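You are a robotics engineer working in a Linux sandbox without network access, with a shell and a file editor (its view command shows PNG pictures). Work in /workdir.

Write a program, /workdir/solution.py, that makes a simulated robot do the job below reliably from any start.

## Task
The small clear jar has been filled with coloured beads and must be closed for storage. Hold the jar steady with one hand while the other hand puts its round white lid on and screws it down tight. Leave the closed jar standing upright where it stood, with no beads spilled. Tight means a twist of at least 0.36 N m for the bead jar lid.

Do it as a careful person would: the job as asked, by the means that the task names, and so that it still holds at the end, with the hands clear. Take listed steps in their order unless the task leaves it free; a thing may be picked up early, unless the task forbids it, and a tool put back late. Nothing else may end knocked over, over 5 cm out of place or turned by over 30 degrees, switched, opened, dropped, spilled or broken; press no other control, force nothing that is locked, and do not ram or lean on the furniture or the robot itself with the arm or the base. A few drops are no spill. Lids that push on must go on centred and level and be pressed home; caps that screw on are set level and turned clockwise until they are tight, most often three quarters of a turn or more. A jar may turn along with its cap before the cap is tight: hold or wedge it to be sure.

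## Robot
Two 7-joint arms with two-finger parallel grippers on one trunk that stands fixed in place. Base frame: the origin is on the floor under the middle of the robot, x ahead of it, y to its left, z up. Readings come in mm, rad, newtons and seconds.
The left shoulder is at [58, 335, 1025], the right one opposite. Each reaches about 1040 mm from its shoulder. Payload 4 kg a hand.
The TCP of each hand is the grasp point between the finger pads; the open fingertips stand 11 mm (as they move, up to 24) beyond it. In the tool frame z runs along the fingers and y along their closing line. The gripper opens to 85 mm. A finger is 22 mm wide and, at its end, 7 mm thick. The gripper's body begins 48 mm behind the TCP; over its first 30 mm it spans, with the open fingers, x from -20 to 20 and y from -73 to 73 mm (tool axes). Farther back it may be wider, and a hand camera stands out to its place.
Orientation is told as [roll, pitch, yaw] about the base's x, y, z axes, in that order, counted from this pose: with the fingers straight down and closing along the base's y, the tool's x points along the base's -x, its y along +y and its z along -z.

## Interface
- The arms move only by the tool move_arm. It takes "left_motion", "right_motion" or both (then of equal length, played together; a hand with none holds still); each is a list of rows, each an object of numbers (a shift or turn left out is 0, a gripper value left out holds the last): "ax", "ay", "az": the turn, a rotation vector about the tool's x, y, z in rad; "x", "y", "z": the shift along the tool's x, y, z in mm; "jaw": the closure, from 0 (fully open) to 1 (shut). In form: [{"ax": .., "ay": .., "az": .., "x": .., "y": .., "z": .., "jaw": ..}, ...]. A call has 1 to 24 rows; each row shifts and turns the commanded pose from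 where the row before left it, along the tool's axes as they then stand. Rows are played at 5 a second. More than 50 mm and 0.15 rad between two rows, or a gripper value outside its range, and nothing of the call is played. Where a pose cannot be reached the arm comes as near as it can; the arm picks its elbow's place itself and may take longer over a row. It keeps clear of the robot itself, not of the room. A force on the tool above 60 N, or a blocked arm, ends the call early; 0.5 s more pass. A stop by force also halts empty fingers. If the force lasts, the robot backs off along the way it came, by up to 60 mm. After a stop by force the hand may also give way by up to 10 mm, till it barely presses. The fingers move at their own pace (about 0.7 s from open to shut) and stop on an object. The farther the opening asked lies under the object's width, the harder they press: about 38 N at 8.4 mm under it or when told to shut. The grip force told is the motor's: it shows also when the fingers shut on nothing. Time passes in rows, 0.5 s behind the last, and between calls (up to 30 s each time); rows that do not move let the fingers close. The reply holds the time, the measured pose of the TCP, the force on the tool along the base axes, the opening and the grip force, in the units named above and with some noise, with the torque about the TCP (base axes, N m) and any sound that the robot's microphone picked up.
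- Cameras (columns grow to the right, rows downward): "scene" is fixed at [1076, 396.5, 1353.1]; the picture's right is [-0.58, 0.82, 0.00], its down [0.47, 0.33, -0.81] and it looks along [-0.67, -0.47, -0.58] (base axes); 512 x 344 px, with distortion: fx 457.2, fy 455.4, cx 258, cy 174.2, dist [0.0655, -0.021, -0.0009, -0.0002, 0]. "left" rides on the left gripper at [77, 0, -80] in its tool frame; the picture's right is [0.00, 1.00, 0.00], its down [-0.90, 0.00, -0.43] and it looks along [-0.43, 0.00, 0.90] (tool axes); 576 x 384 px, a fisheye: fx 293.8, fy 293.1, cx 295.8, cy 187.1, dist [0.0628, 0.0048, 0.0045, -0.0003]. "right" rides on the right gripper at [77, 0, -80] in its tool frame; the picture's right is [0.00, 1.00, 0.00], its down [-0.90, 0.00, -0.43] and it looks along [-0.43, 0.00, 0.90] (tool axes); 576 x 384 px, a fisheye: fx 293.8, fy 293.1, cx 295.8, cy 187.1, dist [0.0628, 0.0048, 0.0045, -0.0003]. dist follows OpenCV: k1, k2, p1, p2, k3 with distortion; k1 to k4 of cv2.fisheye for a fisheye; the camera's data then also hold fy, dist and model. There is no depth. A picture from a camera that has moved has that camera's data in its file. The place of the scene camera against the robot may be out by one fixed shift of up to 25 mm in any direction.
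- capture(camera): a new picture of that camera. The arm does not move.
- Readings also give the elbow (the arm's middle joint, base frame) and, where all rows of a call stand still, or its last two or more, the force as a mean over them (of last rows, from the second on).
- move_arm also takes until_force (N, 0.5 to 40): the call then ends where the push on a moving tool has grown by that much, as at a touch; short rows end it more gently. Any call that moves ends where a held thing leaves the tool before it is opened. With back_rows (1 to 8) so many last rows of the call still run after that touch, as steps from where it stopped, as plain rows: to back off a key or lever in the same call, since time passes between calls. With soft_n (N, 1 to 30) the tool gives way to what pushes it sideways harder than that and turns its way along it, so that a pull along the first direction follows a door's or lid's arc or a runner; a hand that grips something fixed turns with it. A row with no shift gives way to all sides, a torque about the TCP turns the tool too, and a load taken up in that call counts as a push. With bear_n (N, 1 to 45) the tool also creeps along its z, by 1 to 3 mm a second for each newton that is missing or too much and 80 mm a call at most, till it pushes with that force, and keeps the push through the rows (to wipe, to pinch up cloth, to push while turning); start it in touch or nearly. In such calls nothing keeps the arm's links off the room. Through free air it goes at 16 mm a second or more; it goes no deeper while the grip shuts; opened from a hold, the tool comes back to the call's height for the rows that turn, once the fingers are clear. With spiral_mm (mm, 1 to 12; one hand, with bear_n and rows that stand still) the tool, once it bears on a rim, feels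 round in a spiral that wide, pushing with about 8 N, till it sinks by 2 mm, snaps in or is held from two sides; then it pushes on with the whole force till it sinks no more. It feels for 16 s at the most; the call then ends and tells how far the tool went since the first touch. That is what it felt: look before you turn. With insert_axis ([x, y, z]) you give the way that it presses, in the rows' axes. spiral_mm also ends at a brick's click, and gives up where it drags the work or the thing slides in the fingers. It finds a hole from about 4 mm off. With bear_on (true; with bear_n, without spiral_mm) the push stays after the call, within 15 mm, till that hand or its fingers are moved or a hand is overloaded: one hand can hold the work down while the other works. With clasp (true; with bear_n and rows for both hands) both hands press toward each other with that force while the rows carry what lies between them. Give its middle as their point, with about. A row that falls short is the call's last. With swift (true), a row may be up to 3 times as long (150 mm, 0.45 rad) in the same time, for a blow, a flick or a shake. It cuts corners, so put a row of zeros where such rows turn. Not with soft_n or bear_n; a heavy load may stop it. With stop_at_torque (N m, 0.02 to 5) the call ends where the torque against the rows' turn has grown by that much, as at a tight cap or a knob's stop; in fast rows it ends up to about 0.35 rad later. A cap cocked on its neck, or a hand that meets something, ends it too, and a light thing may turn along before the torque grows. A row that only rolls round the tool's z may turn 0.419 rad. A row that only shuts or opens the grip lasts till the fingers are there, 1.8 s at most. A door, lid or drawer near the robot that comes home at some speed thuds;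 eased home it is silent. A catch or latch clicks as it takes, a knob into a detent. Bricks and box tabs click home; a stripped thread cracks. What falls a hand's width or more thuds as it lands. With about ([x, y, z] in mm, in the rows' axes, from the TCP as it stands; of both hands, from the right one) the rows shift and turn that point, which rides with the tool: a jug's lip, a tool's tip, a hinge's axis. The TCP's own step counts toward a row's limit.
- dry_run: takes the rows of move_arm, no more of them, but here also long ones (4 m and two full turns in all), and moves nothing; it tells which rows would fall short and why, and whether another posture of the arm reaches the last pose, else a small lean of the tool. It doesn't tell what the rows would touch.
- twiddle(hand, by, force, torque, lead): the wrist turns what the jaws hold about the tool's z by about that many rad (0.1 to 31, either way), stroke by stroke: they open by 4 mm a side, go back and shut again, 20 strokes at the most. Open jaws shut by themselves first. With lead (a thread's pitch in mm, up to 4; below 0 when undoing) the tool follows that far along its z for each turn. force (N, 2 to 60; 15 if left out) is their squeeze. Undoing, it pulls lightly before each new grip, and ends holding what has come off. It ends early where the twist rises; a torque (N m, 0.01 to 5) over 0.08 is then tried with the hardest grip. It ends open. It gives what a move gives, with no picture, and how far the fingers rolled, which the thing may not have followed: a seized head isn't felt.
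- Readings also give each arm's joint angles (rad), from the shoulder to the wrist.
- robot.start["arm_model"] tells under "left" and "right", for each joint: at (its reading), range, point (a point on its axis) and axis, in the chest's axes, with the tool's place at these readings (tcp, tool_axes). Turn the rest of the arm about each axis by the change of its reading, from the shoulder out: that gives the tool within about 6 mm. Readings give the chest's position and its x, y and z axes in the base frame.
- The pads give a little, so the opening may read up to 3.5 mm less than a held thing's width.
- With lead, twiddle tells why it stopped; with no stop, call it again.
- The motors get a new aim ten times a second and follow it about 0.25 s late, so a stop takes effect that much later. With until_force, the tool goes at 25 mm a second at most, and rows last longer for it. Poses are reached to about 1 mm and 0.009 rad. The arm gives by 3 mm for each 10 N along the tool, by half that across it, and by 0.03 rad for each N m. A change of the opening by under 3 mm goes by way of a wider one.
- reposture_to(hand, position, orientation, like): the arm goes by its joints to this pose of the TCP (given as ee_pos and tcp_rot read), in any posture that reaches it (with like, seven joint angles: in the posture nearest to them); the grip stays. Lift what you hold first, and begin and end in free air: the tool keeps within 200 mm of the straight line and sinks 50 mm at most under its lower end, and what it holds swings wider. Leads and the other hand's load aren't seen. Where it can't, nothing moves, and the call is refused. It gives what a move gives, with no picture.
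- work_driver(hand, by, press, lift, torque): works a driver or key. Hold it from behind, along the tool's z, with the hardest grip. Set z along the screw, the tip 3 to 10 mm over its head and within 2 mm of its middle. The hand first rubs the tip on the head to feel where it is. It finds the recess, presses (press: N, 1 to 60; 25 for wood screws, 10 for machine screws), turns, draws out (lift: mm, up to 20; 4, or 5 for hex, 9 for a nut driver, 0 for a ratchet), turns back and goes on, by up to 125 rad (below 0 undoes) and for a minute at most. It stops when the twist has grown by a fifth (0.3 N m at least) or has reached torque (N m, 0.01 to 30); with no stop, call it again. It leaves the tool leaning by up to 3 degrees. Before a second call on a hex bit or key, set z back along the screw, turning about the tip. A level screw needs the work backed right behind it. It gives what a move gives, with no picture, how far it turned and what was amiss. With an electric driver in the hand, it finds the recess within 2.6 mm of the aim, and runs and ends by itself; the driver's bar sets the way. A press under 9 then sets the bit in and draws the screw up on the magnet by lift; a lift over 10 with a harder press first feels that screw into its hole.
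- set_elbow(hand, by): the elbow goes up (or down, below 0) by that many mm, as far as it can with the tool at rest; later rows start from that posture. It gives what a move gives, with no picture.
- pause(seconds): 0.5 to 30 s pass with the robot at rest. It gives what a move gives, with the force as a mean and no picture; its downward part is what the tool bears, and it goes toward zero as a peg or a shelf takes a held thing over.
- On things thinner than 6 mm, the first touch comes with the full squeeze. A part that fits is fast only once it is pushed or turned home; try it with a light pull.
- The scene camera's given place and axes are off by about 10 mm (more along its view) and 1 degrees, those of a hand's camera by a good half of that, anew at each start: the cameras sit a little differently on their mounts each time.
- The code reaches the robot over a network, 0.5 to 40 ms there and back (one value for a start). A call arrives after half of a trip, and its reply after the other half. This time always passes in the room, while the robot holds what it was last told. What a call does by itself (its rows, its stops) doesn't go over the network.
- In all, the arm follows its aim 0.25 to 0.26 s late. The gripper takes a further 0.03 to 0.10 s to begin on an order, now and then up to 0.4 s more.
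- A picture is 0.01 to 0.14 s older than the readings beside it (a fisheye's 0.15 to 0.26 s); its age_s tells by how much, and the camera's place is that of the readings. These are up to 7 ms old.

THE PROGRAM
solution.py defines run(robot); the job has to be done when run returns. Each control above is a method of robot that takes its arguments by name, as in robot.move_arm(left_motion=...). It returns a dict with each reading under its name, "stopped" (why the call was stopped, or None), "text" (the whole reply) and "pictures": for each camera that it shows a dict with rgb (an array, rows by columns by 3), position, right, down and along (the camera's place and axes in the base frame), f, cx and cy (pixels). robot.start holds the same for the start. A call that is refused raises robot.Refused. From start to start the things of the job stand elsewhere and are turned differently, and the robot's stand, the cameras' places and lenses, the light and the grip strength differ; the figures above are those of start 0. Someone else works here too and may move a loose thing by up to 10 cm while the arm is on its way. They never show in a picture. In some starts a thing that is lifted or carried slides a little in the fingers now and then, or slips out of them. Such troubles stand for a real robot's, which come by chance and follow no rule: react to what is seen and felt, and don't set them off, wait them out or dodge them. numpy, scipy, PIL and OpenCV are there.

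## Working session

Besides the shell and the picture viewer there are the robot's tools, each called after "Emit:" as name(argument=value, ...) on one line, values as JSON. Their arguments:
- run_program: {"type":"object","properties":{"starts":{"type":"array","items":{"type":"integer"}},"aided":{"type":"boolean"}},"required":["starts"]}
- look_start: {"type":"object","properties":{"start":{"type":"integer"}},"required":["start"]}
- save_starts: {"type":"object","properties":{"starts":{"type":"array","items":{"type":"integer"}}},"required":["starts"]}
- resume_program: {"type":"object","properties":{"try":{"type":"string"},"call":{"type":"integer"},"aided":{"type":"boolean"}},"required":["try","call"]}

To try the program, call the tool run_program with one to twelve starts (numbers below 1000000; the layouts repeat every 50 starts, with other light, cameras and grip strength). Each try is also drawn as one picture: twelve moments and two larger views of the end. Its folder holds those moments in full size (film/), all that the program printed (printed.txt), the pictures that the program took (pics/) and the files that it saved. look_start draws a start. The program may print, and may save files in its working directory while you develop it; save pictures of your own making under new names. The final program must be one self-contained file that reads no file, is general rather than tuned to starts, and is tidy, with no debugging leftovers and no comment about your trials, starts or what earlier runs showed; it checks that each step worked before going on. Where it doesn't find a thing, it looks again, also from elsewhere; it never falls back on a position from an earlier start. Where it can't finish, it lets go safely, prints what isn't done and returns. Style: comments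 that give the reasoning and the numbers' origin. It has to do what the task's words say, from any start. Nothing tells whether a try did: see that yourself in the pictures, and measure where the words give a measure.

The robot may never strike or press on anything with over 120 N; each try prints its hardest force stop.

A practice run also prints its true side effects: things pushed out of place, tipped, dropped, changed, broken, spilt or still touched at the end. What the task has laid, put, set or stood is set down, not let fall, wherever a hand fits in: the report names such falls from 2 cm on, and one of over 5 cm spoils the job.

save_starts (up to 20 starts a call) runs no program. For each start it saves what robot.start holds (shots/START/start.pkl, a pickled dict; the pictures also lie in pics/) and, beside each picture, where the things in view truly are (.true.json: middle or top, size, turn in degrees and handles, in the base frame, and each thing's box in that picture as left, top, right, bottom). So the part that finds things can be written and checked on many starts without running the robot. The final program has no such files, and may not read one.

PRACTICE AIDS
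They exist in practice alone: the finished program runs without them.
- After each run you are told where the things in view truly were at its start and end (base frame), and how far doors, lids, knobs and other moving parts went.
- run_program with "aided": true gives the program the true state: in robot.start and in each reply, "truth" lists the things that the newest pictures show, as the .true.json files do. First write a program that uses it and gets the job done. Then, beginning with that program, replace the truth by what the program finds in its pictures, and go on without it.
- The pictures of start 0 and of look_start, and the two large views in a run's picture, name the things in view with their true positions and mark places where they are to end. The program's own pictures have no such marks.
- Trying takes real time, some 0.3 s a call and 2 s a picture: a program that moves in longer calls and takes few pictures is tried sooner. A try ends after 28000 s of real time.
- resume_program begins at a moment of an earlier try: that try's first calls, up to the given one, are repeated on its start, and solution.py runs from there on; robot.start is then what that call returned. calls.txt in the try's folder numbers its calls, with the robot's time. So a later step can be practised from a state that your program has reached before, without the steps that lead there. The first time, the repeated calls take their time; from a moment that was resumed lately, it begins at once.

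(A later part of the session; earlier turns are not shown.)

View /tmp/a.png

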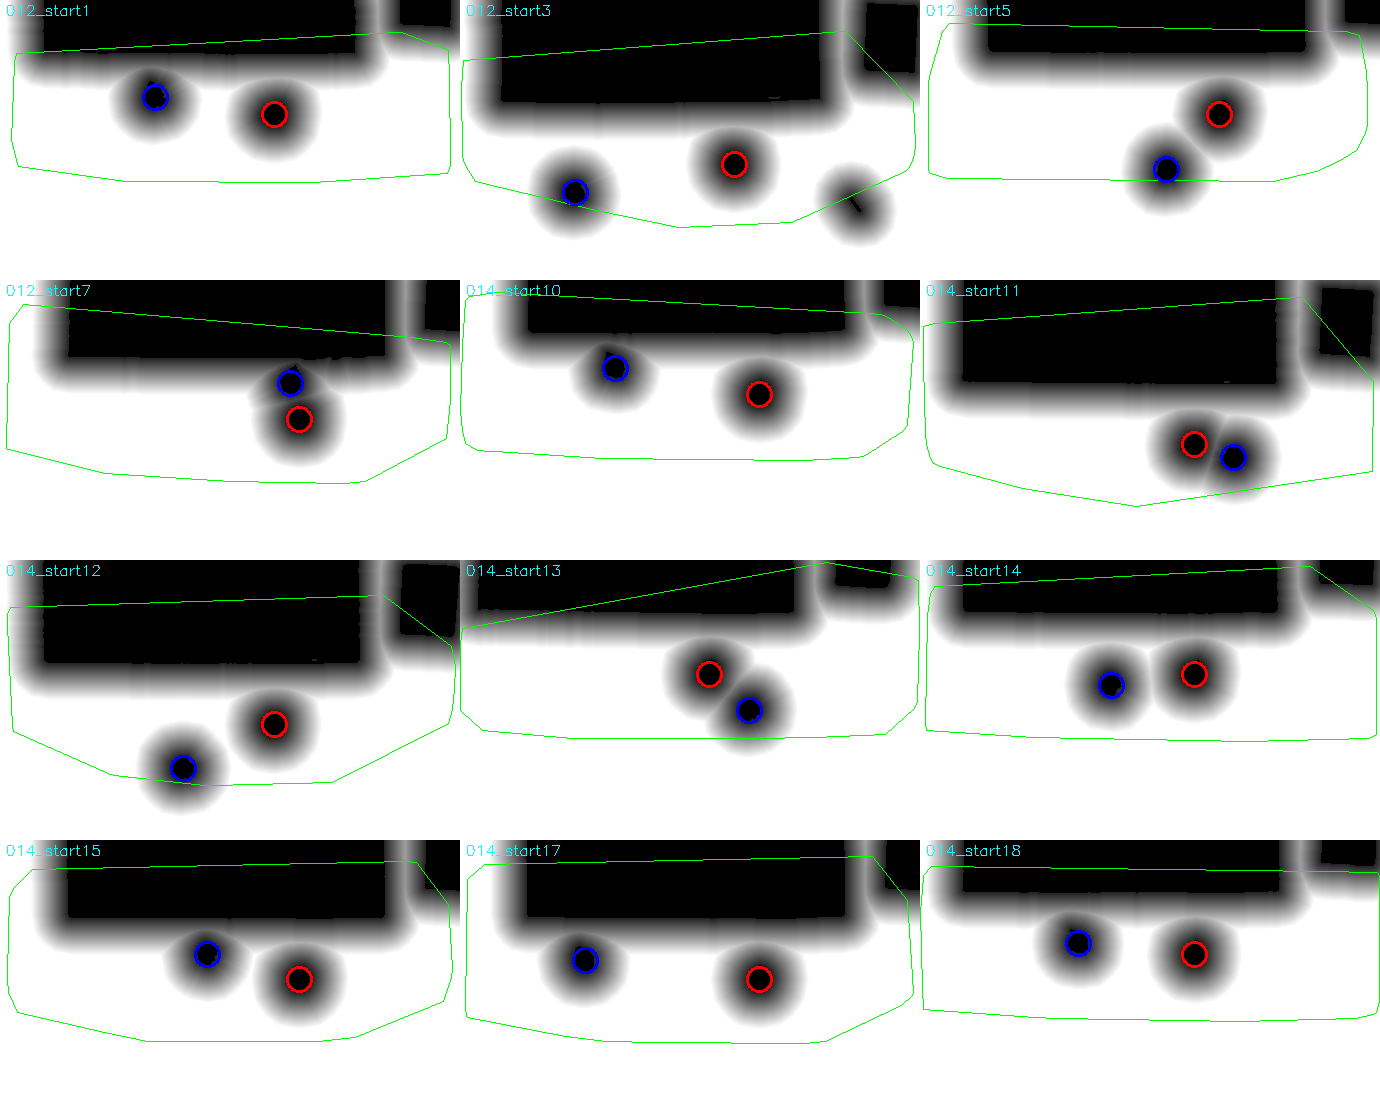

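```bash
cd /workdir; ls; ls dev; cat dev/build.sh; sed -n 1,330p dev/main.py
```

```text
__pycache__
dev
lst.py
pics
runs
shots
solution.py
start0
build.sh
cam.py
dbg.py
desks.pkl
e1.py
e2.py
e3.py
e4.py
e5.py
e6.py
e7.py
e8.py
lib0.py
lib1.py
main.py
main_v1.py
mkdesks.py
mkset.py
mont.py
p1.py
t1.py
t10.py
t11.py
t12.py
t2.py
t20.py
t21.py
t22.py
t23.py
t24.py
t25.py
t3.py
t4.py
t5.py
t6.py
t7.py
t8.py
t9.py
vis.py
#!/bin/sh
cd /workdir/dev
if [ "$1" = dbg ]; then cat main.py dbg.py > ../solution.py; else cp main.py ../solution.py; fi
python3 -m py_compile ../solution.py
"""Close the bead jar: the left hand holds it while the right hand sets its lid on and screws it tight.

1. Both hand cameras are calibrated on the desk's wood grain, and the jar and the lid are found.
2. If the two hands cannot work round the jar where it stands, it is first brought to a better spot.
3. The left hand holds the jar; the right hand fetches the lid, seats it and screws it down in strokes.
4. A jar that was moved is put back, and the hands withdraw.

Every step is checked. After a setback the hands let go, look again and carry on from what they see.
Lengths are in mm, angles in degrees, forces in N and twists in N m, all in the base frame.
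"""
import itertools

import cv2
import numpy as np
from scipy.optimize import least_squares
from scipy.spatial.transform import Rotation

UP = np.array([0.0, 0.0, 1.0])
HANDS = ("left", "right")

# The things, by their measured sizes.
LID_R, LID_H = 24.5, 11.0
JAR_R, JAR_H = 24.0, 56.0
BEADS_R, BEADS_Z = 22.0, 10.0  # the layer of beads, the only part of the clear jar that shows well
TOP_ON_RIM = JAR_H + LID_H     # height of the lid's top while it lies on the rim,
TOP_SEATED = TOP_ON_RIM - 4.5  # once it has dropped over the neck,
TOP_TIGHT = TOP_SEATED - 3.0   # and after the three quarters of a turn that close it
LEAD = 4.0                     # sinking per full turn: those 3 mm in 270 degrees
TWIST_NEEDED = 0.36            # the task's measure of tight
TWIST_AIM = 0.56               # half as much again, far beyond the sensors' noise of 0.03

# The robot.
SHOULDERS = {"left": np.array([58.0, 335.0, 1025.0]), "right": np.array([58.0, -335.0, 1025.0])}
WRIST = 309.5       # from the wrist's centre to the TCP
REACH = 715.0       # from the shoulder to the wrist's centre: 735 stretched, less a margin
FULL_OPENING = 85.0
POINTING_DOWN = np.diag([-1.0, 1.0, -1.0])    # the tool's axes when its orientation reads zero
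FINGER_CORNER = np.array([-11.0, 0.0, 21.3])  # lowest point of a leaning finger when 49 mm open
HAND_BOXES = np.array([                # least and greatest x, y, z in the tool's frame
    [[-11, -43, -20], [11, 43, 22]],   # fingers, 70 mm open
    [[-20, -73, -110], [20, 73, -20]],  # linkage
    [[37, -20, -100], [97, 20, -60]],  # camera
    [[-47, -47, -310], [75, 47, -110]],  # body and wrist
], float)

# The grips. The work is too far off for a hand that points straight down, so both lean outward.
JAR_TILT = 72.0      # the flattest that keeps the wrist 20 mm over the desk
LID_TILT = 45.0      # puts the hand's camera straight over the lid
HOLD_HEIGHT = 23.0   # low on the jar, clear of the other hand's fingers
CARRY_HEIGHT = 32.0  # under a screwed-on lid, with the fingertips over one that lies on the desk
APART = 108.0        # least angle between the hands' headings that leaves 25 mm between them
STROKE = 40.0
HOVER = 80.0         # over a grip, the fingers then clear the closed jar by 20 mm

# The first guess of the desk's height, and the part of its plane that the hands can reach.
DESK_GUESS = 800.0
AREA = (540.0, 1100.0, -460.0, 460.0)
MAP_STEP = 2.0
CLUTTER_H = 30.0  # taken as the height of whatever is not bare desk; the things nearby are lower

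# Poses of the right hand as (position, heading, tilt, roll); the left hand mirrors them.
REST = ((640, -360, 1060), 0, 45, 0)
REST_JOINTS = [0.0, 0.3, 0.0, 1.9, 0.0, 0.2, 0.0]  # rad; elbow up, and every rolling joint in mid-range
LOOKOUTS = (((640, -200, 1020), 15, 50, 0), ((730, -170, 940), 60, 45, 0), ((760, -200, 930), 15, 25, 0),
            ((740, -220, 940), -25, 45, 0), ((730, -200, 930), 15, 65, 25), ((740, -200, 950), 25, 50, -25))


class Setback(Exception):
    """A step did not work out; the message says what was seen or felt."""


# ---------------------------------------------------------------- geometry

def ramp(x, zero, one):
    """0 at x = zero, 1 at x = one, level beyond both."""
    return np.clip((x - zero) / (one - zero), 0.0, 1.0)


def flat(vector):
    """Length of a vector's level part."""
    return np.hypot(vector[..., 0], vector[..., 1])


def lean(normal):
    """Angle of a unit vector from the vertical."""
    return np.degrees(np.arcsin(min(flat(normal), 1.0)))


def orient(heading, tilt, roll=0.0):
    """Tool axes (as columns) for fingers that lean by tilt from straight down, with the camera above."""
    return Rotation.from_euler("ZYZ", [heading, 180.0 - tilt, 180.0 + roll], degrees=True).as_matrix()


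def mirrored(hand, pose):
    """A pose of the tables above, for either hand."""
    (x, y, z), heading, tilt, roll = pose
    side = 1 if hand == "right" else -1
    return np.array([x, side * y, z], float), orient(side * heading, tilt, side * roll)


def raised(pose, height):
    return pose[0] + UP * height, pose[1]


def between(start, end, share):
    """The pose that lies that share of the way from start to end."""
    turn = Rotation.from_matrix(start[1].T @ end[1]).as_rotvec()
    return start[0] + share * (end[0] - start[0]), start[1] @ Rotation.from_rotvec(share * turn).as_matrix()


def jar_grip(foot, heading, height):
    """Pose with the jar between the pads, its axis 10 mm beyond the TCP so that the palm is clear."""
    axes = orient(heading, JAR_TILT)
    return foot + UP * height - 10.0 * axes[:, 2], axes


def lid_grip(top, heading, tilt=LID_TILT):
    """Pose with the fingers' corners at the lid's middle, 2 mm over its lower edge: off the desk or jar."""
    axes = orient(heading, tilt)
    return top - UP * (LID_H - 2.0) - axes @ FINGER_CORNER, axes


def plane_grid(area, z, step):
    """Points of a level grid over area = (x0, x1, y0, y1); rows run along x."""
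    x, y = np.meshgrid(np.arange(area[0], area[1], step), np.arange(area[2], area[3], step), indexing="ij")
    return np.stack([x, y, np.full(x.shape, z)], -1)


def ring_mean(image, inner, outer):
    """Mean of the image over a ring (radii in cells) round every cell."""
    k = np.arange(-int(outer), int(outer) + 1)
    radius = np.hypot(k[:, None], k[None])
    kernel = ((radius >= inner) & (radius <= outer)).astype(np.float32)
    return cv2.filter2D(image.astype(np.float32), -1, kernel / kernel.sum(), borderType=cv2.BORDER_CONSTANT)


# ---------------------------------------------------------------- seeing

class Mount:
    """Place and axes of a hand's camera in the tool's frame."""

    def __init__(self, picture, pose):
        tcp, axes = pose
        camera = np.array([picture["right"], picture["down"], picture["along"]]).T
        self.place = axes.T @ (np.array(picture["position"]) - tcp)
        self.axes = Rotation.from_matrix(axes.T @ camera).as_matrix()


class View:
    """A picture of a hand's camera, with maps (0 to 1) of what each pixel may show."""

    def __init__(self, picture, pose, mount):
        (self.tcp, self.tool), self.mount = pose, mount
        self.focal = np.array([picture["f"], picture["fy"]])
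        self.middle = np.array([picture["cx"], picture["cy"]])
        self.lens = np.r_[np.array(picture["dist"])[::-1], 1.0]
        self.rgb = np.asarray(picture["rgb"], np.float32)
        # Logarithms of colours against the desk's own are free of exposure and colour cast, and their
        # differences are free of shade. Wood has cool = 0 and anything grey or white about 0.4; tint is
        # 0 for all of those, so that only the beads' greens and pinks stand out in it.
        colour = np.log(cv2.GaussianBlur(self.rgb, (0, 0), 0.7) + 8)
        red, green, blue = np.moveaxis(colour - self.desk_colour(colour), -1, 0)
        cool = blue - red
        tint = green - (red + blue) / 2 + 0.09 * cool
        lit = ramp(green, -1.4, -1.0)  # the colour of darker pixels is mostly noise
        self.bare = ramp(abs(cool), 0.25, 0.15) * ramp(abs(tint), 0.1, 0.06) * lit
        self.white = ramp(cool, 0.15, 0.3) * ramp(abs(tint), 0.08, 0.04) * ramp(green, -0.45, -0.15)
        self.green, self.pink = ramp(tint, 0.02, 0.07) * lit, ramp(-tint, 0.03, 0.09) * lit
        self.lid_cues = np.dstack([np.exp(blue), 2 * cool])  # one or both drop across the lid's edge

    @property
    def eye(self):
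        return self.tcp + self.tool @ self.mount.place

    @property
    def axes(self):
        return self.tool @ self.mount.axes

    def sample(self, image, points, outside=0.0):
        """Values of one of this view's maps at a 2D array of points, by OpenCV's fisheye model."""
        ray = (points - self.eye) @ self.axes
        radius = np.maximum(flat(ray), 1e-9)
        angle = np.arctan2(radius, ray[..., 2])
        scale = angle * np.polyval(self.lens, angle ** 2) / radius
        pixel = (ray[..., :2] * scale[..., None] * self.focal + self.middle).astype(np.float32)
        return cv2.remap(image, pixel, None, cv2.INTER_LINEAR, borderValue=(outside,) * 3)

    def desk_colour(self, colour):
        """The commonest colour of the work area that is not near black."""
        seen = self.sample(colour, plane_grid(AREA, DESK_GUESS, 4.0), np.nan).reshape(-1, 3)
        seen = seen[seen[:, 1] > 3.9]
        key = np.c_[(seen[:, 0] - seen[:, 2]) / 0.06, seen[:, 1] / 0.1]
        counts, *edges = np.histogram2d(*key.T, bins=(np.arange(-10, 35), np.arange(35, 58)))
        peak = np.unravel_index(cv2.GaussianBlur(counts, (0, 0), 1.0).argmax(), counts.shape)
        mode = np.array([edges[0][peak[0]], edges[1][peak[1]]]) + 0.5
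        return np.median(seen[np.linalg.norm(key - mode, axis=1) < 2.5], axis=0)


def grain_features(view):
    """SIFT features of the bare desk, from the view redrawn as seen from above at 1 mm a cell."""
    grid = plane_grid(AREA, DESK_GUESS, 1.0)
    grey = view.sample(np.log(view.rgb.mean(2) + 20), grid, 4.5)
    detail = cv2.GaussianBlur(grey, (0, 0), 0.8) - cv2.GaussianBlur(grey, (0, 0), 8)
    detail /= np.sqrt(cv2.GaussianBlur(detail ** 2, (0, 0), 12)) + 0.005
    image = np.clip(128 + 45 * detail, 0, 255).astype(np.uint8)
    usable = cv2.GaussianBlur(view.sample(view.bare, grid), (0, 0), 4) > 0.9
    usable &= np.linalg.norm(grid - view.eye, axis=2) < 2 * (view.eye[2] - DESK_GUESS)  # not too slanted
    sift = cv2.SIFT_create(2500, edgeThreshold=15)
    found = sorted({(*k.pt, k.size, k.octave) for k in sift.detect(image, usable.astype(np.uint8))})
    # All redrawings lie the same way round, so the features need no direction of their own.
    keys, looks = sift.compute(image, [cv2.KeyPoint(u, v, size, 0, 0, octave) for u, v, size, octave in found])
    return grid[0, 0] + np.array([[k.pt[1], k.pt[0], 0.0] for k in keys]).reshape(-1, 3), looks


def match_grain(views):
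    """Features that two views share: the views' indices, and the rays in the camera's own axes."""
    features = [grain_features(view) for view in views]
    pairs, rays = [], []
    for pair in itertools.combinations(range(len(views)), 2):
        (p, p_looks), (q, q_looks) = (features[i] for i in pair)
        if min(len(p), len(q)) < 2:
            continue
        near = (flat(p[:, None] - q[None]) < 45).astype(np.uint8)  # what a misplaced camera can explain
        for best in cv2.BFMatcher().knnMatch(p_looks, q_looks, 2, mask=near):
            if len(best) == 2 and best[0].distance < 0.7 * best[1].distance:
                ends = p[best[0].queryIdx], q[best[0].trainIdx]
                pairs.append(pair)
                rays.append([(end - views[i].eye) @ views[i].axes for i, end in zip(pair, ends)])
    return np.array(pairs), np.array(rays)


def calibrate(views):
    """Correct one camera's mount until its views agree; return the desk's height and points on it.

    The mount as given is off by some 6 mm, while the lid has to meet the neck within 1.5 mm.
    """
    mount = views[0].mount
    pairs, rays = match_grain(views)
    if len(pairs) < 100:
        raise Setback("the desk shows too little grain to calibrate a camera on")
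    tcps, tools = np.array([v.tcp for v in views])[pairs], np.array([v.tool for v in views])[pairs]

    def unpack(x):
        return mount.place + x[:3], mount.axes @ Rotation.from_rotvec(x[3:6] / 100).as_matrix(), DESK_GUESS + x[6]

    def hits(x):
        place, axes, desk = unpack(x)
        eyes, ways = tcps + tools @ place, np.einsum("npij,npj->npi", tools, rays @ axes.T)
        return (eyes + ways * (desk - eyes[..., 2:]) / ways[..., 2:])[..., :2]

    def misfit(x):
        return np.diff(hits(x), axis=1)[:, 0] @ weights

    # Features are placed better across the grain than along it, so the weights follow their scatter.
    x, weights, keep = np.zeros(7), np.eye(2) / 3, np.ones(len(pairs), bool)
    for _ in range(5):
        x = least_squares(lambda x: np.r_[misfit(x)[keep].ravel(), x / 10], x, loss="cauchy").x
        keep = flat(misfit(x)) < 3
        weights = weights @ np.linalg.cholesky(np.linalg.inv(np.cov(misfit(x)[keep].T)))
    points = hits(x)[keep].mean(1)
    mount.place, mount.axes, desk = unpack(x)
    return desk, points


def spot_beads(view, desk):
    """Best match for a disc of green and pink specks: (sureness, 1 at the threshold; the jar's foot)."""
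    step = 1.5
    grid = plane_grid(AREA, desk + BEADS_Z, step)
    green, pink = view.sample(view.green, grid), view.sample(view.pink, grid)
    greens, pinks = ring_mean(green, 0, BEADS_R / step), ring_mean(pink, 0, BEADS_R / step)
    score = greens + pinks - ring_mean(green + pink, (BEADS_R + 3) / step, (BEADS_R + 12) / step)
    score *= ramp(np.minimum(greens, pinks), 0.0, 0.04)
    score *= ramp(ring_mean(view.sample(view.bare, grid), 30 / step, 42 / step), 0.05, 0.25)
    best = np.unravel_index(score.argmax(), score.shape)
    return score[best] / 0.2, grid[best] - UP * BEADS_Z  # beads score 0.3 to 0.7, other things under 0.1


def spot_lid(view, desk, top):
    """Best match for a white disc whose top is that high: (sureness, 1 at the threshold; foot)."""
    step = 1.5
    grid = plane_grid(AREA, desk + top - LID_H / 2, step)
    white = view.sample(view.white, grid)
    score = ring_mean(white, 0, (LID_R - 1) / step) - 1.5 * ring_mean(white, (LID_R + 4) / step, (LID_R + 12) / step)
    score *= ramp(ring_mean(view.sample(view.bare, grid), 30 / step, 42 / step), 0.05, 0.25)
    best = np.unravel_index(score.argmax(), score.shape)
    return score[best] / 0.7, np.r_[grid[best][:2], desk]  # the lid scores 0.85 to 1, labels up to 0.55


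def fit_beads(view, foot):
    """Refine the jar's foot by fitting a disc to its beads."""
    grid = plane_grid((foot[0] - 36, foot[0] + 36, foot[1] - 36, foot[1] + 36), foot[2] + BEADS_Z, 0.4)
    beads = cv2.GaussianBlur(view.sample(view.green + view.pink, grid), (0, 0), 1.0)
    # Closing by 5 mm fills in the single beads that are neither green nor pink.
    beads = cv2.morphologyEx(beads, cv2.MORPH_CLOSE, cv2.getStructuringElement(cv2.MORPH_ELLIPSE, (13, 13)))

    def misfit(x):
        return (ramp(flat(grid[..., :2] - x[:2]), x[2] + 1.5, x[2] - 1.5) - beads).ravel()

    return np.r_[least_squares(misfit, [foot[0], foot[1], BEADS_R]).x[:2], foot[2]]


def fit_lid(views, top, normal=UP, freedom=2, reaches=(7.0, 4.0, 2.0, 1.2)):
    """Fit the edge of the lid's top, searching ever closer round it.

    With a freedom of 2 the top only shifts in its own plane, with 3 it may also rise, and with 5 also
    lean. Returns its middle, its normal and the share of the edge that fits in the worst view.
    """
    angles = np.linspace(0, 2 * np.pi, 72, endpoint=False)
    for reach in reaches:
        across = np.cross(normal, [1.0, 0.0, 0.0])
        across /= np.linalg.norm(across)
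        frame = np.array([np.cross(across, normal), across, normal])
        spokes = np.c_[np.cos(angles), np.sin(angles)] @ frame[:2]
        radii = LID_R + np.arange(-reach, reach + 0.01, 0.1)
        eyes, rays = [], []
        for view in views:
            cues = view.sample(view.lid_cues, top + spokes[:, None] * radii[:, None], np.nan)
            drop = np.nan_to_num(-np.gradient(cv2.GaussianBlur(cues, (9, 1), 2.0), axis=1)).max(2)
            eyes.append(np.tile(view.eye, (len(angles), 1)))
            rays.append(top + spokes * radii[drop.argmax(1), None] - view.eye)
        eyes, rays = np.vstack(eyes), np.vstack(rays)

        def unpack(x):
            x = np.r_[x, np.zeros(5 - len(x))]
            tipped = normal + x[3:] @ frame[:2] / LID_R
            return top + x[:3] @ frame, tipped / np.linalg.norm(tipped)

        def misfit(x):
            middle, axis = unpack(x)
            hits = eyes + rays * ((middle - eyes) @ axis / (rays @ axis))[:, None]
```

```bash
cd /workdir; sed -n 330,850p dev/main.py
```

```text
            hits = eyes + rays * ((middle - eyes) @ axis / (rays @ axis))[:, None]
            return np.linalg.norm(hits - middle, axis=1) - LID_R

        x = least_squares(misfit, np.zeros(freedom), loss="cauchy", f_scale=reach / 6).x
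        share = (abs(misfit(x)) < 0.8).reshape(len(views), -1).mean(1).min()
        top, normal = unpack(x)
    return top, normal, share


# ---------------------------------------------------------------- planning

# Points on and in the hand's boxes, 15 mm apart at the most.
HAND_POINTS = np.vstack([
    list(itertools.product(*(np.linspace(a, b, int((b - a) / 15) + 2) for a, b in box.T))) for box in HAND_BOXES])


def spare_reach(hand, *poses):
    """How much farther the arm could stretch at the farthest of these poses."""
    return min(REACH - np.linalg.norm(tcp - WRIST * axes[:, 2] - SHOULDERS[hand]) for tcp, axes in poses)


def hand_points(pose):
    return pose[0] + HAND_POINTS @ pose[1].T


def gap_between_hands(one, other):
    points = ((hand_points(one) - other[0]) @ other[1])[:, None]
    return np.linalg.norm(points - np.clip(points, HAND_BOXES[:, 0], HAND_BOXES[:, 1]), axis=2).min()


class Desk:
    """The desk's height, its extent and where it is bare, and the choice of grips that follows."""

    def __init__(self, height, points):
        self.height = height
        self.grid = plane_grid(AREA, height, MAP_STEP)
        # The floor is wooden too, so only matched grain proves that there is desk; strays are dropped.
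        counts = np.zeros(self.grid.shape[:2], np.float32)
        np.add.at(counts, self.cells(points), 1)
        points = points[cv2.boxFilter(counts, -1, (21, 21), normalize=False)[self.cells(points)] >= 10]
        self.outline = cv2.convexHull(points.astype(np.float32))
        self.bare = self.grid[..., 0] < points[:, 0].min()
        self.room = None

    def cells(self, points):
        index = np.rint((points[..., :2] - self.grid[0, 0, :2]) / MAP_STEP).astype(int)
        return tuple(np.moveaxis(np.clip(index, 0, np.array(self.grid.shape[:2]) - 1), -1, 0))

    def mark_bare(self, mask):
        self.bare |= mask
        self.room = cv2.distanceTransform(self.bare.astype(np.uint8), cv2.DIST_L2, 5) * MAP_STEP

    def note_view(self, view):
        """A place is bare once any view has shown wood there."""
        self.mark_bare(cv2.GaussianBlur(view.sample(view.bare, self.grid), (0, 0), 1.5) > 0.7)

    def note_thing(self, foot):
        """The jar and the lid are no clutter: they are allowed for one by one."""
        self.mark_bare(flat(self.grid - foot) < 40)

    def hand_fits(self, pose):
        """Whether the hand keeps 8 mm from the clutter; it comes straight down, so its way does too."""
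        points = hand_points(pose)
        return (self.room[self.cells(points[points[:, 2] < self.height + CLUTTER_H])] > 8).all()

    def screwing_plan(self, jar, lid):
        """Headings to hold the jar, start a stroke and pick the lid (with its tilt), or None."""
        choices = []
        for hold, extra in itertools.product(np.arange(-100.0, -34.0, 5.0), (0.0, 6.0, 12.0)):
            start = hold + APART + extra + STROKE
            holder = jar_grip(jar, hold, HOLD_HEIGHT)
            first, last = (lid_grip(jar + UP * TOP_SEATED, h) for h in (start, start - STROKE))
            spare = min(spare_reach("left", holder), spare_reach("right", first, raised(first, 30), last))
            if spare > 0:
                choices.append((min(spare, 30.0) + extra / 2 - abs(hold + 65) / 10, hold, start))
        for _, hold, start in sorted(choices, reverse=True)[:12]:
            holder = jar_grip(jar, hold, HOLD_HEIGHT)
            if self.hand_fits(holder):
                pick = (start, LID_TILT) if lid is None else self.picking_plan(jar, lid, holder, start)
                if pick:
                    return hold, start, *pick
        return None

    def picking_plan(self, jar, lid, holder, start):
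        """Heading and tilt to fetch the lid past the held jar, or None; a lid far off needs more tilt."""
        headings = sorted(np.arange(-20.0, 101.0, 10.0), key=lambda h: abs(h - start + 20))
        for tilt, heading in itertools.product((LID_TILT, LID_TILT + 13), headings):
            grip = lid_grip(lid + UP * LID_H, heading, tilt)
            if spare_reach("right", grip, raised(grip, HOVER)) < 0 or not self.hand_fits(grip):
                continue
            points = hand_points(grip)
            if flat(points[points[:, 2] < jar[2] + JAR_H + 10] - jar).min() < JAR_R + 10:
                continue
            lifted, over_jar = raised(grip, JAR_H + 10), lid_grip(jar + UP * (TOP_ON_RIM + 10), start, tilt)
            way = [grip, raised(grip, HOVER)] + [between(lifted, over_jar, s) for s in np.linspace(0, 0.8, 5)]
            if all(gap_between_hands(pose, holder) > 15 for pose in way):
                return heading, tilt
        return None

    def carrying_plan(self, source, target):
        """Hand and heading to carry the jar without turning it, or None."""
        choices = []
        for hand, heading in itertools.product(HANDS, np.arange(-70.0, 71.0, 10.0)):
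            grips = [jar_grip(foot, heading, CARRY_HEIGHT) for foot in (source, target)]
            spare = spare_reach(hand, *grips)
            outward = source - SHOULDERS[hand]
            bend = abs(heading - np.degrees(np.arctan2(outward[1], outward[0])))
            if spare > 0 and bend < 60:
                choices.append((min(spare, 40.0) - bend / 5, hand, heading, grips))
        for _, hand, heading, grips in sorted(choices, key=lambda choice: -choice[0]):
            if all(self.hand_fits(between(*grips, s)) for s in np.linspace(0, 1, 4)):
                return hand, heading
        return None

    def work_spot(self, jar, lid):
        """The nearest bare spot where the job can be done, with a straight way there past the lid."""
        spots = plane_grid(AREA, self.height, 20.0).reshape(-1, 3)
        for spot in spots[np.argsort(flat(spots - jar))]:
            way = np.linspace(jar, spot, 30)
            if (cv2.pointPolygonTest(self.outline, tuple(spot[:2]), True) > 15
                    and self.room[self.cells(spot)] > 60 and self.room[self.cells(way)].min() > JAR_R + 4
                    and (lid is None or flat(spot - lid) > 130 and flat(way - lid).min() > min(65, flat(jar - lid) - 5))
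                    and self.screwing_plan(spot, lid) and self.carrying_plan(jar, spot)):
                # The plan must also hold if the jar lands a little aside.
                if all(self.screwing_plan(spot + shift, lid) for shift in ((8, 0, 0), (0, 8, 0), (0, -8, 0))):
                    return spot
        raise Setback("there is no spot on the desk where both hands can work on the jar")


# ---------------------------------------------------------------- moving

class Arms:
    """Moves to poses in the base frame, where the robot takes steps from its last commanded pose."""

    def __init__(self, robot):
        self.robot, self.reading = robot, robot.start
        self.aim = {hand: self.pose(hand) for hand in HANDS}
        self.mounts = {}

    def pose(self, hand):
        turn = Rotation.from_euler("xyz", self.reading[hand + "_tcp_rot"]).as_matrix()
        return np.array(self.reading[hand + "_ee_pos"], float), turn @ POINTING_DOWN

    def force(self, hand):
        return np.array(self.reading[hand + "_ft_force"], float)

    def twist(self, hand, axis):
        """Torque on the hand about the vertical through a point."""
        lever = self.pose(hand)[0] - axis
        return self.reading[hand + "_wrist_torque"][2] + np.cross(lever, self.force(hand))[2] / 1000

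    def holds(self, hand):
        """Whether the fingers press on something as wide as the jar or lid (it reads up to 3.5 less)."""
        return 43 < self.reading[hand + "_width"] < 52 and self.reading[hand + "_finger_force"] > 8

    def send(self, motions, **options):
        """Play rows for one or both hands, with one still row to settle; returns why it stopped early."""
        count = max(len(rows) for rows in motions.values()) + 1
        for first in range(0, count, 24):
            part = {hand + "_motion": (rows + [{"x": 0.0}] * (count - len(rows)))[first:first + 24]
                    for hand, rows in motions.items()}
            self.reading = self.robot.move_arm(**part, **options)
            if self.reading["stopped"]:
                self.aim = {hand: self.pose(hand) for hand in HANDS}  # after a stop they go on from there
                return self.reading["stopped"]
        return None

    def rows_to(self, hand, goal, step):
        """Rows for a straight way to the goal, under the limits of 50 mm and 0.15 rad a row."""
        start = self.aim[hand]
        turn = Rotation.from_matrix(start[1].T @ goal[1]).as_rotvec()
        count = int(max(np.linalg.norm(goal[0] - start[0]) / step, np.linalg.norm(turn) / 0.13)) + 1
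        self.aim[hand] = goal
        return [dict(zip(("x", "y", "z", "ax", "ay", "az"),
                         (np.r_[(goal[0] - start[0]) @ between(start, goal, i / count)[1], turn] / count).tolist()))
                for i in range(count)]

    def push(self, hand, goal):
        """A short move of a hand that is in touch, and so may not quite arrive."""
        stopped = self.send({hand: self.rows_to(hand, goal, 5.0)})
        if stopped:
            raise Setback(f"the {hand} hand was stopped: {stopped}")

    def go(self, step=40.0, **goals):
        """Move the hands (left=, right=) through free air and check that they arrived."""
        for _ in range(3):
            stopped = self.send({hand: self.rows_to(hand, goal, step) for hand, goal in goals.items()})
            if stopped:
                raise Setback(f"a move was stopped: {stopped}")
            # Each move lands with about 1 mm of fresh scatter, which it would be wrong to correct.
            short = [hand for hand, goal in goals.items() if np.linalg.norm(self.pose(hand)[0] - goal[0]) > 4]
            if not short:
                return
            self.aim.update({hand: self.pose(hand) for hand in short})
        raise Setback(f"the {short[0]} hand does not reach its pose")

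    def lower(self, hand, depth, force, step):
        """Move straight down by at most depth, until a touch of that force; returns whether it stopped."""
        (x, y, z), axes = self.aim[hand]
        stopped = self.send({hand: self.rows_to(hand, (np.array([x, y, z - depth]), axes), step)}, until_force=force)
        if stopped and "as much as was asked" in stopped:  # then the commanded pose stays on its line
            self.aim[hand] = np.array([x, y, self.pose(hand)[0][2]]), axes
        return bool(stopped)

    def open(self, hand, width):
        self.send({hand: [{"jaw": 1 - width / FULL_OPENING}]})

    def shut(self, hand):
        self.send({hand: [{"jaw": 1.0}]})
        return self.holds(hand)

    def look(self, hand):
        picture = self.robot.capture(camera=hand)["pictures"][hand]
        if hand not in self.mounts:
            self.mounts[hand] = Mount(picture, self.pose(hand))
        return View(picture, self.pose(hand), self.mounts[hand])

    def settle(self, hand):
        """Go to the rest by the joints, in a posture that leaves all of them room for the work."""
        tcp, axes = mirrored(hand, REST)
        angles = Rotation.from_matrix(axes @ POINTING_DOWN).as_euler("xyz")
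        self.reading = self.robot.reposture_to(hand=hand, position=tcp.tolist(), orientation=angles.tolist(),
                                               like=REST_JOINTS)
        self.aim[hand] = self.pose(hand)

    def both_to(self, pose):
        self.go(**{hand: mirrored(hand, pose) for hand in HANDS})


# ---------------------------------------------------------------- the job

class Job:
    def __init__(self, robot):
        self.arms = Arms(robot)
        self.desk = None
        self.home = None       # where the jar stood, if it has been carried off
        self.lid_place = None  # the grip that the lid was fetched with, while it is in the hand
        self.capped = False    # the lid is on the jar
        self.tight = False

    # ---- finding the things

    def survey(self):
        """Calibrate both cameras from the lookouts and map the desk."""
        for hand in HANDS:
            self.arms.settle(hand)
        views = {hand: [] for hand in HANDS}
        for pose in LOOKOUTS:
            self.arms.both_to(pose)
            for hand in HANDS:
                views[hand].append(self.arms.look(hand))
        heights, points = zip(*(calibrate(views[hand]) for hand in HANDS))
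        self.desk = Desk(np.mean(heights), np.vstack(points))
        for view in views["left"] + views["right"]:
            self.desk.note_view(view)

    def lid_top(self):
        """Height of the lid's top over the desk, as far as the job has come."""
        return TOP_TIGHT if self.tight else TOP_SEATED if self.capped else LID_H

    def see(self, view, thing):
        """(Sureness, foot) of the "jar" or the "lid" in a view. A capped jar is known by its lid."""
        if thing == "jar" and not self.capped:
            sure, foot = spot_beads(view, self.desk.height)
            return sure, fit_beads(view, foot) if sure >= 1 else foot
        sure, foot = spot_lid(view, self.desk.height, self.lid_top())
        if sure >= 1:
            foot[:2] = fit_lid([view], foot + UP * self.lid_top())[0][:2]
        return sure, foot

    def find(self, *things):
        """Look from one lookout after another until all these things are seen; returns their feet."""
        best = {thing: (0.0, None) for thing in things}
        for pose in LOOKOUTS:
            self.arms.both_to(pose)
            for hand in HANDS:
                view = self.arms.look(hand)
                self.desk.note_view(view)
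                for thing in things:
                    best[thing] = max(best[thing], self.see(view, thing), key=lambda seen: seen[0])
            missing = [thing for thing in things if best[thing][0] < 1]
            if not missing:
                break
        self.arms.both_to(REST)
        if missing:
            raise Setback("the " + " and the ".join(missing) + " cannot be seen on the desk")
        for _, foot in best.values():
            self.desk.note_thing(foot)
        return [foot for _, foot in best.values()]

    def see_again(self, hand, thing, foot, within):
        """A thing's foot from close by; someone may have moved it since the last look."""
        sure, now = self.see(self.arms.look(hand), thing)
        if sure < 1 or flat(now - foot) > within:
            raise Setback(f"the {thing} is no longer where it was seen")
        return now

    # ---- gripping and carrying

    def take(self, hand, thing, foot, grip_at, opening):
        """Come down round a thing and grip it. Returns its foot as last seen."""
        arms = self.arms
        arms.open(hand, opening)
        arms.go(**{hand: raised(grip_at(foot), HOVER)})
        foot = self.see_again(hand, thing, foot, 15.0)
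        arms.go(**{hand: raised(grip_at(foot), HOVER - 15)})
        if arms.lower(hand, HOVER - 15, 6.0, 5.0):
            raise Setback(f"the {hand} hand met something on its way down to the {thing}")
        if not arms.shut(hand):
            raise Setback(f"the {hand} hand has no hold on the {thing}")
        return foot

    def release(self, hand):
        """Open the hand, take it straight up clear of the jar and back to its rest."""
        arms = self.arms
        arms.open(hand, 66.0)
        rise = self.desk.height + 115 - arms.pose(hand)[0][2]
        if rise > 0:
            arms.go(step=20.0, **{hand: raised(arms.aim[hand], rise)})
        arms.go(**{hand: mirrored(hand, REST)})
        arms.open(hand, FULL_OPENING)

    def carry(self, source, target):
        """Carry the jar just over the desk, gently for the beads' sake, and set it down by touch."""
        plan = self.desk.carrying_plan(source, target)
        if plan is None:
            raise Setback("neither hand can carry the jar there")
        (hand, heading), arms = plan, self.arms
        source = self.take(hand, "jar", source, lambda foot: jar_grip(foot, heading, CARRY_HEIGHT), 70.0)
        if self.home is None:
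            self.home = source
        there = jar_grip(target, heading, CARRY_HEIGHT)
        arms.go(step=4.0, **{hand: raised(arms.aim[hand], 8)})
        arms.go(step=15.0, **{hand: raised(there, 8)})
        if not (arms.lower(hand, 14.0, 3.0, 1.5) and arms.holds(hand)):
            raise Setback("the jar was not felt to land")
        self.release(hand)

    def hold_jar(self, jar, hold, start):
        """Hold the jar with the left hand; returns its foot as the right arm will meet it.

        The arms' readings differ by a millimetre or two. So the right camera measures the jar from
        the attitude in which it will measure the lid, and its own errors cancel.
        """
        arms = self.arms
        arms.go(right=raised(lid_grip(jar + UP * TOP_SEATED, start), 30))
        by_right = self.see_again("right", "jar", jar, 15.0)
        arms.go(right=mirrored("right", REST))
        by_left = self.take("left", "jar", by_right, lambda foot: jar_grip(foot, hold, HOLD_HEIGHT), 70.0)
        if flat(by_left - by_right) > 5:
            raise Setback("the jar has moved between two looks")
        tcp, axes = arms.pose("left")
        return by_right + axes[:, 1] * (axes[:, 1] @ (tcp - by_left))  # the fingers draw it to their middle

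    # ---- the lid

    def see_lid_near(self, top, normal):
        """Middle and normal of the lid's top over the jar, or None if it is not there.

        The left camera sees it from the side, which tells its height and lean; the right camera sees
        it from above, which tells its place.
        """
        side, above = self.arms.look("left"), self.arms.look("right")
        guesses = [fit_lid([side, above], top + shift, normal, 5) for shift in (0 * UP, -6 * UP)]
        top, normal, _ = max(guesses, key=lambda guess: guess[2])
        top, normal, side_share = fit_lid([side], top, normal, 5, reaches=(2.5, 1.5, 1.2))
        top, normal, above_share = fit_lid([above], top, normal, 3)
        top = top - above.tool @ self.range_error
        print("inhand", (top - above.tcp) @ above.tool - self.offset0, top - above.tcp - above.tool @ self.offset0, file=open("x.txt", "a"))
        return (top, normal) if min(side_share, above_share) > 0.55 else None

    def fetch_lid(self, lid, jar, pick, tilt, start):
        """Bring the lid 10 mm over the jar's rim; returns where its top should then be."""
        arms = self.arms
        lid = self.take("right", "lid", lid, lambda foot: lid_grip(foot + UP * LID_H, pick, tilt), 62.0)
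        self.lid_place = arms.aim["right"]
        view = arms.look("right")
        known, ranged = (fit_lid([view], lid + UP * LID_H, UP, freedom)[0] for freedom in (2, 3))
        self.range_error = (ranged - known) @ view.tool
        self.offset0 = (known - view.tcp) @ view.tool
        top = jar + UP * (TOP_ON_RIM + 10)
        arms.go(step=15.0, right=raised(self.lid_place, JAR_H + 10))
        arms.go(step=25.0, right=lid_grip(top, start, tilt))
        return top

    def seat_lid(self, jar, top):
        """Lower the lid, level, until it drops over the neck; returns its top.

        It drops only within 1.5 mm of the axis, and pressing it about would tip the jar in the
        holding fingers. So it is touched down lightly, each time where the axis most likely is.
        """
        arms, normal = self.arms, UP
        places = plane_grid((-8, 8.1, -8, 8.1), 0.0, 0.5) + jar
        belief = (1 + (flat(places - jar) / 2.5) ** 2) ** -2.5
        held_at = arms.pose("left")[0]
        for tries in range(30):
            seen = self.see_lid_near(top, normal)
            if seen is None or not arms.holds("right"):
                raise Setback("the lid is no longer between the fingers")
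            top, normal = seen
            height = top[2] - jar[2] - max(arms.pose("left")[0][2] - held_at[2], 0.0)
            if height < (TOP_ON_RIM + TOP_SEATED) / 2 and lean(normal) < 3.5:
                self.lid_place, self.capped = None, True
                return top
            tcp, axes = arms.pose("right")
            if tries:
                belief *= 1 - 0.9 * ramp(flat(places - top), 1.8, 0.8)
                arms.go(step=4.0, right=raised(arms.aim["right"], 5))
            place = places[np.unravel_index(ring_mean(belief, 0, 2.5).argmax(), belief.shape)]
            # The lid may have shifted in the fingers; a lean under 2.5 degrees is within the fit's error.
            level = Rotation.from_rotvec(np.cross(normal, UP) * (lean(normal) > 2.5)).as_matrix()
            offset, normal = axes.T @ (top - tcp), level @ normal
            axes = level @ arms.aim["right"][1]
            over = place + UP * (TOP_ON_RIM + 4) - axes @ offset, axes
            arms.go(step=4.0, right=over)
            if not arms.lower("right", 16.0, 3.0, 1.0):
                raise Setback("the lid did not meet the jar")
            tcp, axes = arms.pose("right")
            top = tcp + axes @ offset
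        raise Setback("the lid does not drop over the neck")

    def screw_lid(self, top, start):
        """Turn the lid clockwise in strokes about the jar's axis until the twist says that it is tight."""
        arms, turned, seated = self.arms, 0.0, top[2]
        for _ in range(14):  # twice the turn that it should take
            arms.open("right", 59.0)
            top = np.r_[top[:2], seated - min(LEAD * turned / 360, TOP_SEATED - TOP_TIGHT)]
            arms.go(step=5.0, right=lid_grip(top, start))
            if not (arms.shut("right") and arms.holds("left")):
                raise Setback("a hand has lost its hold during the screwing")
            angle, twist, slipped = 0.0, 0.0, 0.0
            while angle < STROKE:
                # At its seat the twist grows by 0.045 a degree, so no step can overshoot by much.
                step = min(np.clip((TWIST_AIM - twist) / 0.05, 2.0, 8.0), STROKE - angle)
                angle, turned = angle + step, turned + step
                # Yield to side loads and keep 4 N on the thread, at half the arms' give of 0.3 mm/N.
                top = top + np.clip(0.15 * (arms.force("right") - 4 * UP), -1, 1) - UP * LEAD * step / 360
                arms.push("right", lid_grip(top, start - angle))
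                before, twist = twist, (arms.twist("right", top) - arms.twist("left", top)) / 2
                # Weak fingers slide before the aim is reached; that will do if it is well over the need.
                slipped = slipped + step if min(before, twist) > TWIST_NEEDED + 0.07 else 0.0
                if twist >= TWIST_AIM or slipped > 12:
                    return turned, twist
        raise Setback("the lid turns without getting tight")

    # ---- the whole

    def close_jar(self):
        for _ in range(4):
            jar, lid = (*self.find("jar"), None) if self.capped else self.find("jar", "lid")
            plan = self.desk.screwing_plan(jar, lid)
            if plan:
                break
            self.carry(jar, self.desk.work_spot(jar, lid))
        else:
            raise Setback("the jar does not stay where both hands can work on it")
        hold, start, pick, tilt = plan
        jar = self.hold_jar(jar, hold, start)
        if self.capped:
            top = jar + UP * TOP_SEATED
            self.arms.go(right=raised(lid_grip(top, start), 30))
        else:
            top = self.seat_lid(jar, self.fetch_lid(lid, jar, pick, tilt, start))
        turned, twist = self.screw_lid(top, start)
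        self.tight = True
        print(f"The lid is tight: {twist:.2f} N m after {turned:.0f} degrees.")
        self.release("right")
        self.release("left")

    def put_jar_back(self):
        """See that the closed jar stands where it stood, and carry it there if it does not."""
        for _ in range(4):
            jar, = self.find("jar")
            if self.home is None or flat(jar - self.home) < 6:
                return
            self.carry(jar, self.home)
        raise Setback("the jar does not stay in its place")

    def let_go(self):
        """Set down whatever is lifted, open the hands and withdraw them."""
        arms = self.arms
        if self.lid_place is not None and arms.holds("right"):
            height = max(arms.aim["right"][0][2] - self.lid_place[0][2], JAR_H + 10)
            arms.go(step=15.0, right=raised(arms.aim["right"], self.lid_place[0][2] + height - arms.aim["right"][0][2]))
            arms.go(step=25.0, right=raised(self.lid_place, height))
            arms.lower("right", height + 3, 3.0, 4.0)
        self.lid_place = None
        for hand in reversed(HANDS):
            if arms.holds(hand) and not self.capped or self.tight and arms.holds(hand):
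                arms.lower(hand, 12.0, 3.0, 1.5)
            self.release(hand)


def run(robot):
    job = Job(robot)
    for _ in range(8):
        try:
            if job.desk is None:
                job.survey()
            if not job.tight:
                job.close_jar()
            job.put_jar_back()
            print("Done: the closed jar stands in its place.")
            return
        except (Setback, robot.Refused) as setback:
            print("Setback:", setback)
            try:
                if job.desk is not None:
                    job.let_go()
            except (Setback, robot.Refused) as second:
                print("While letting go:", second)
    print("Not done:", "the jar is not back in its place." if job.tight else "the lid is not screwed on tight.")
```

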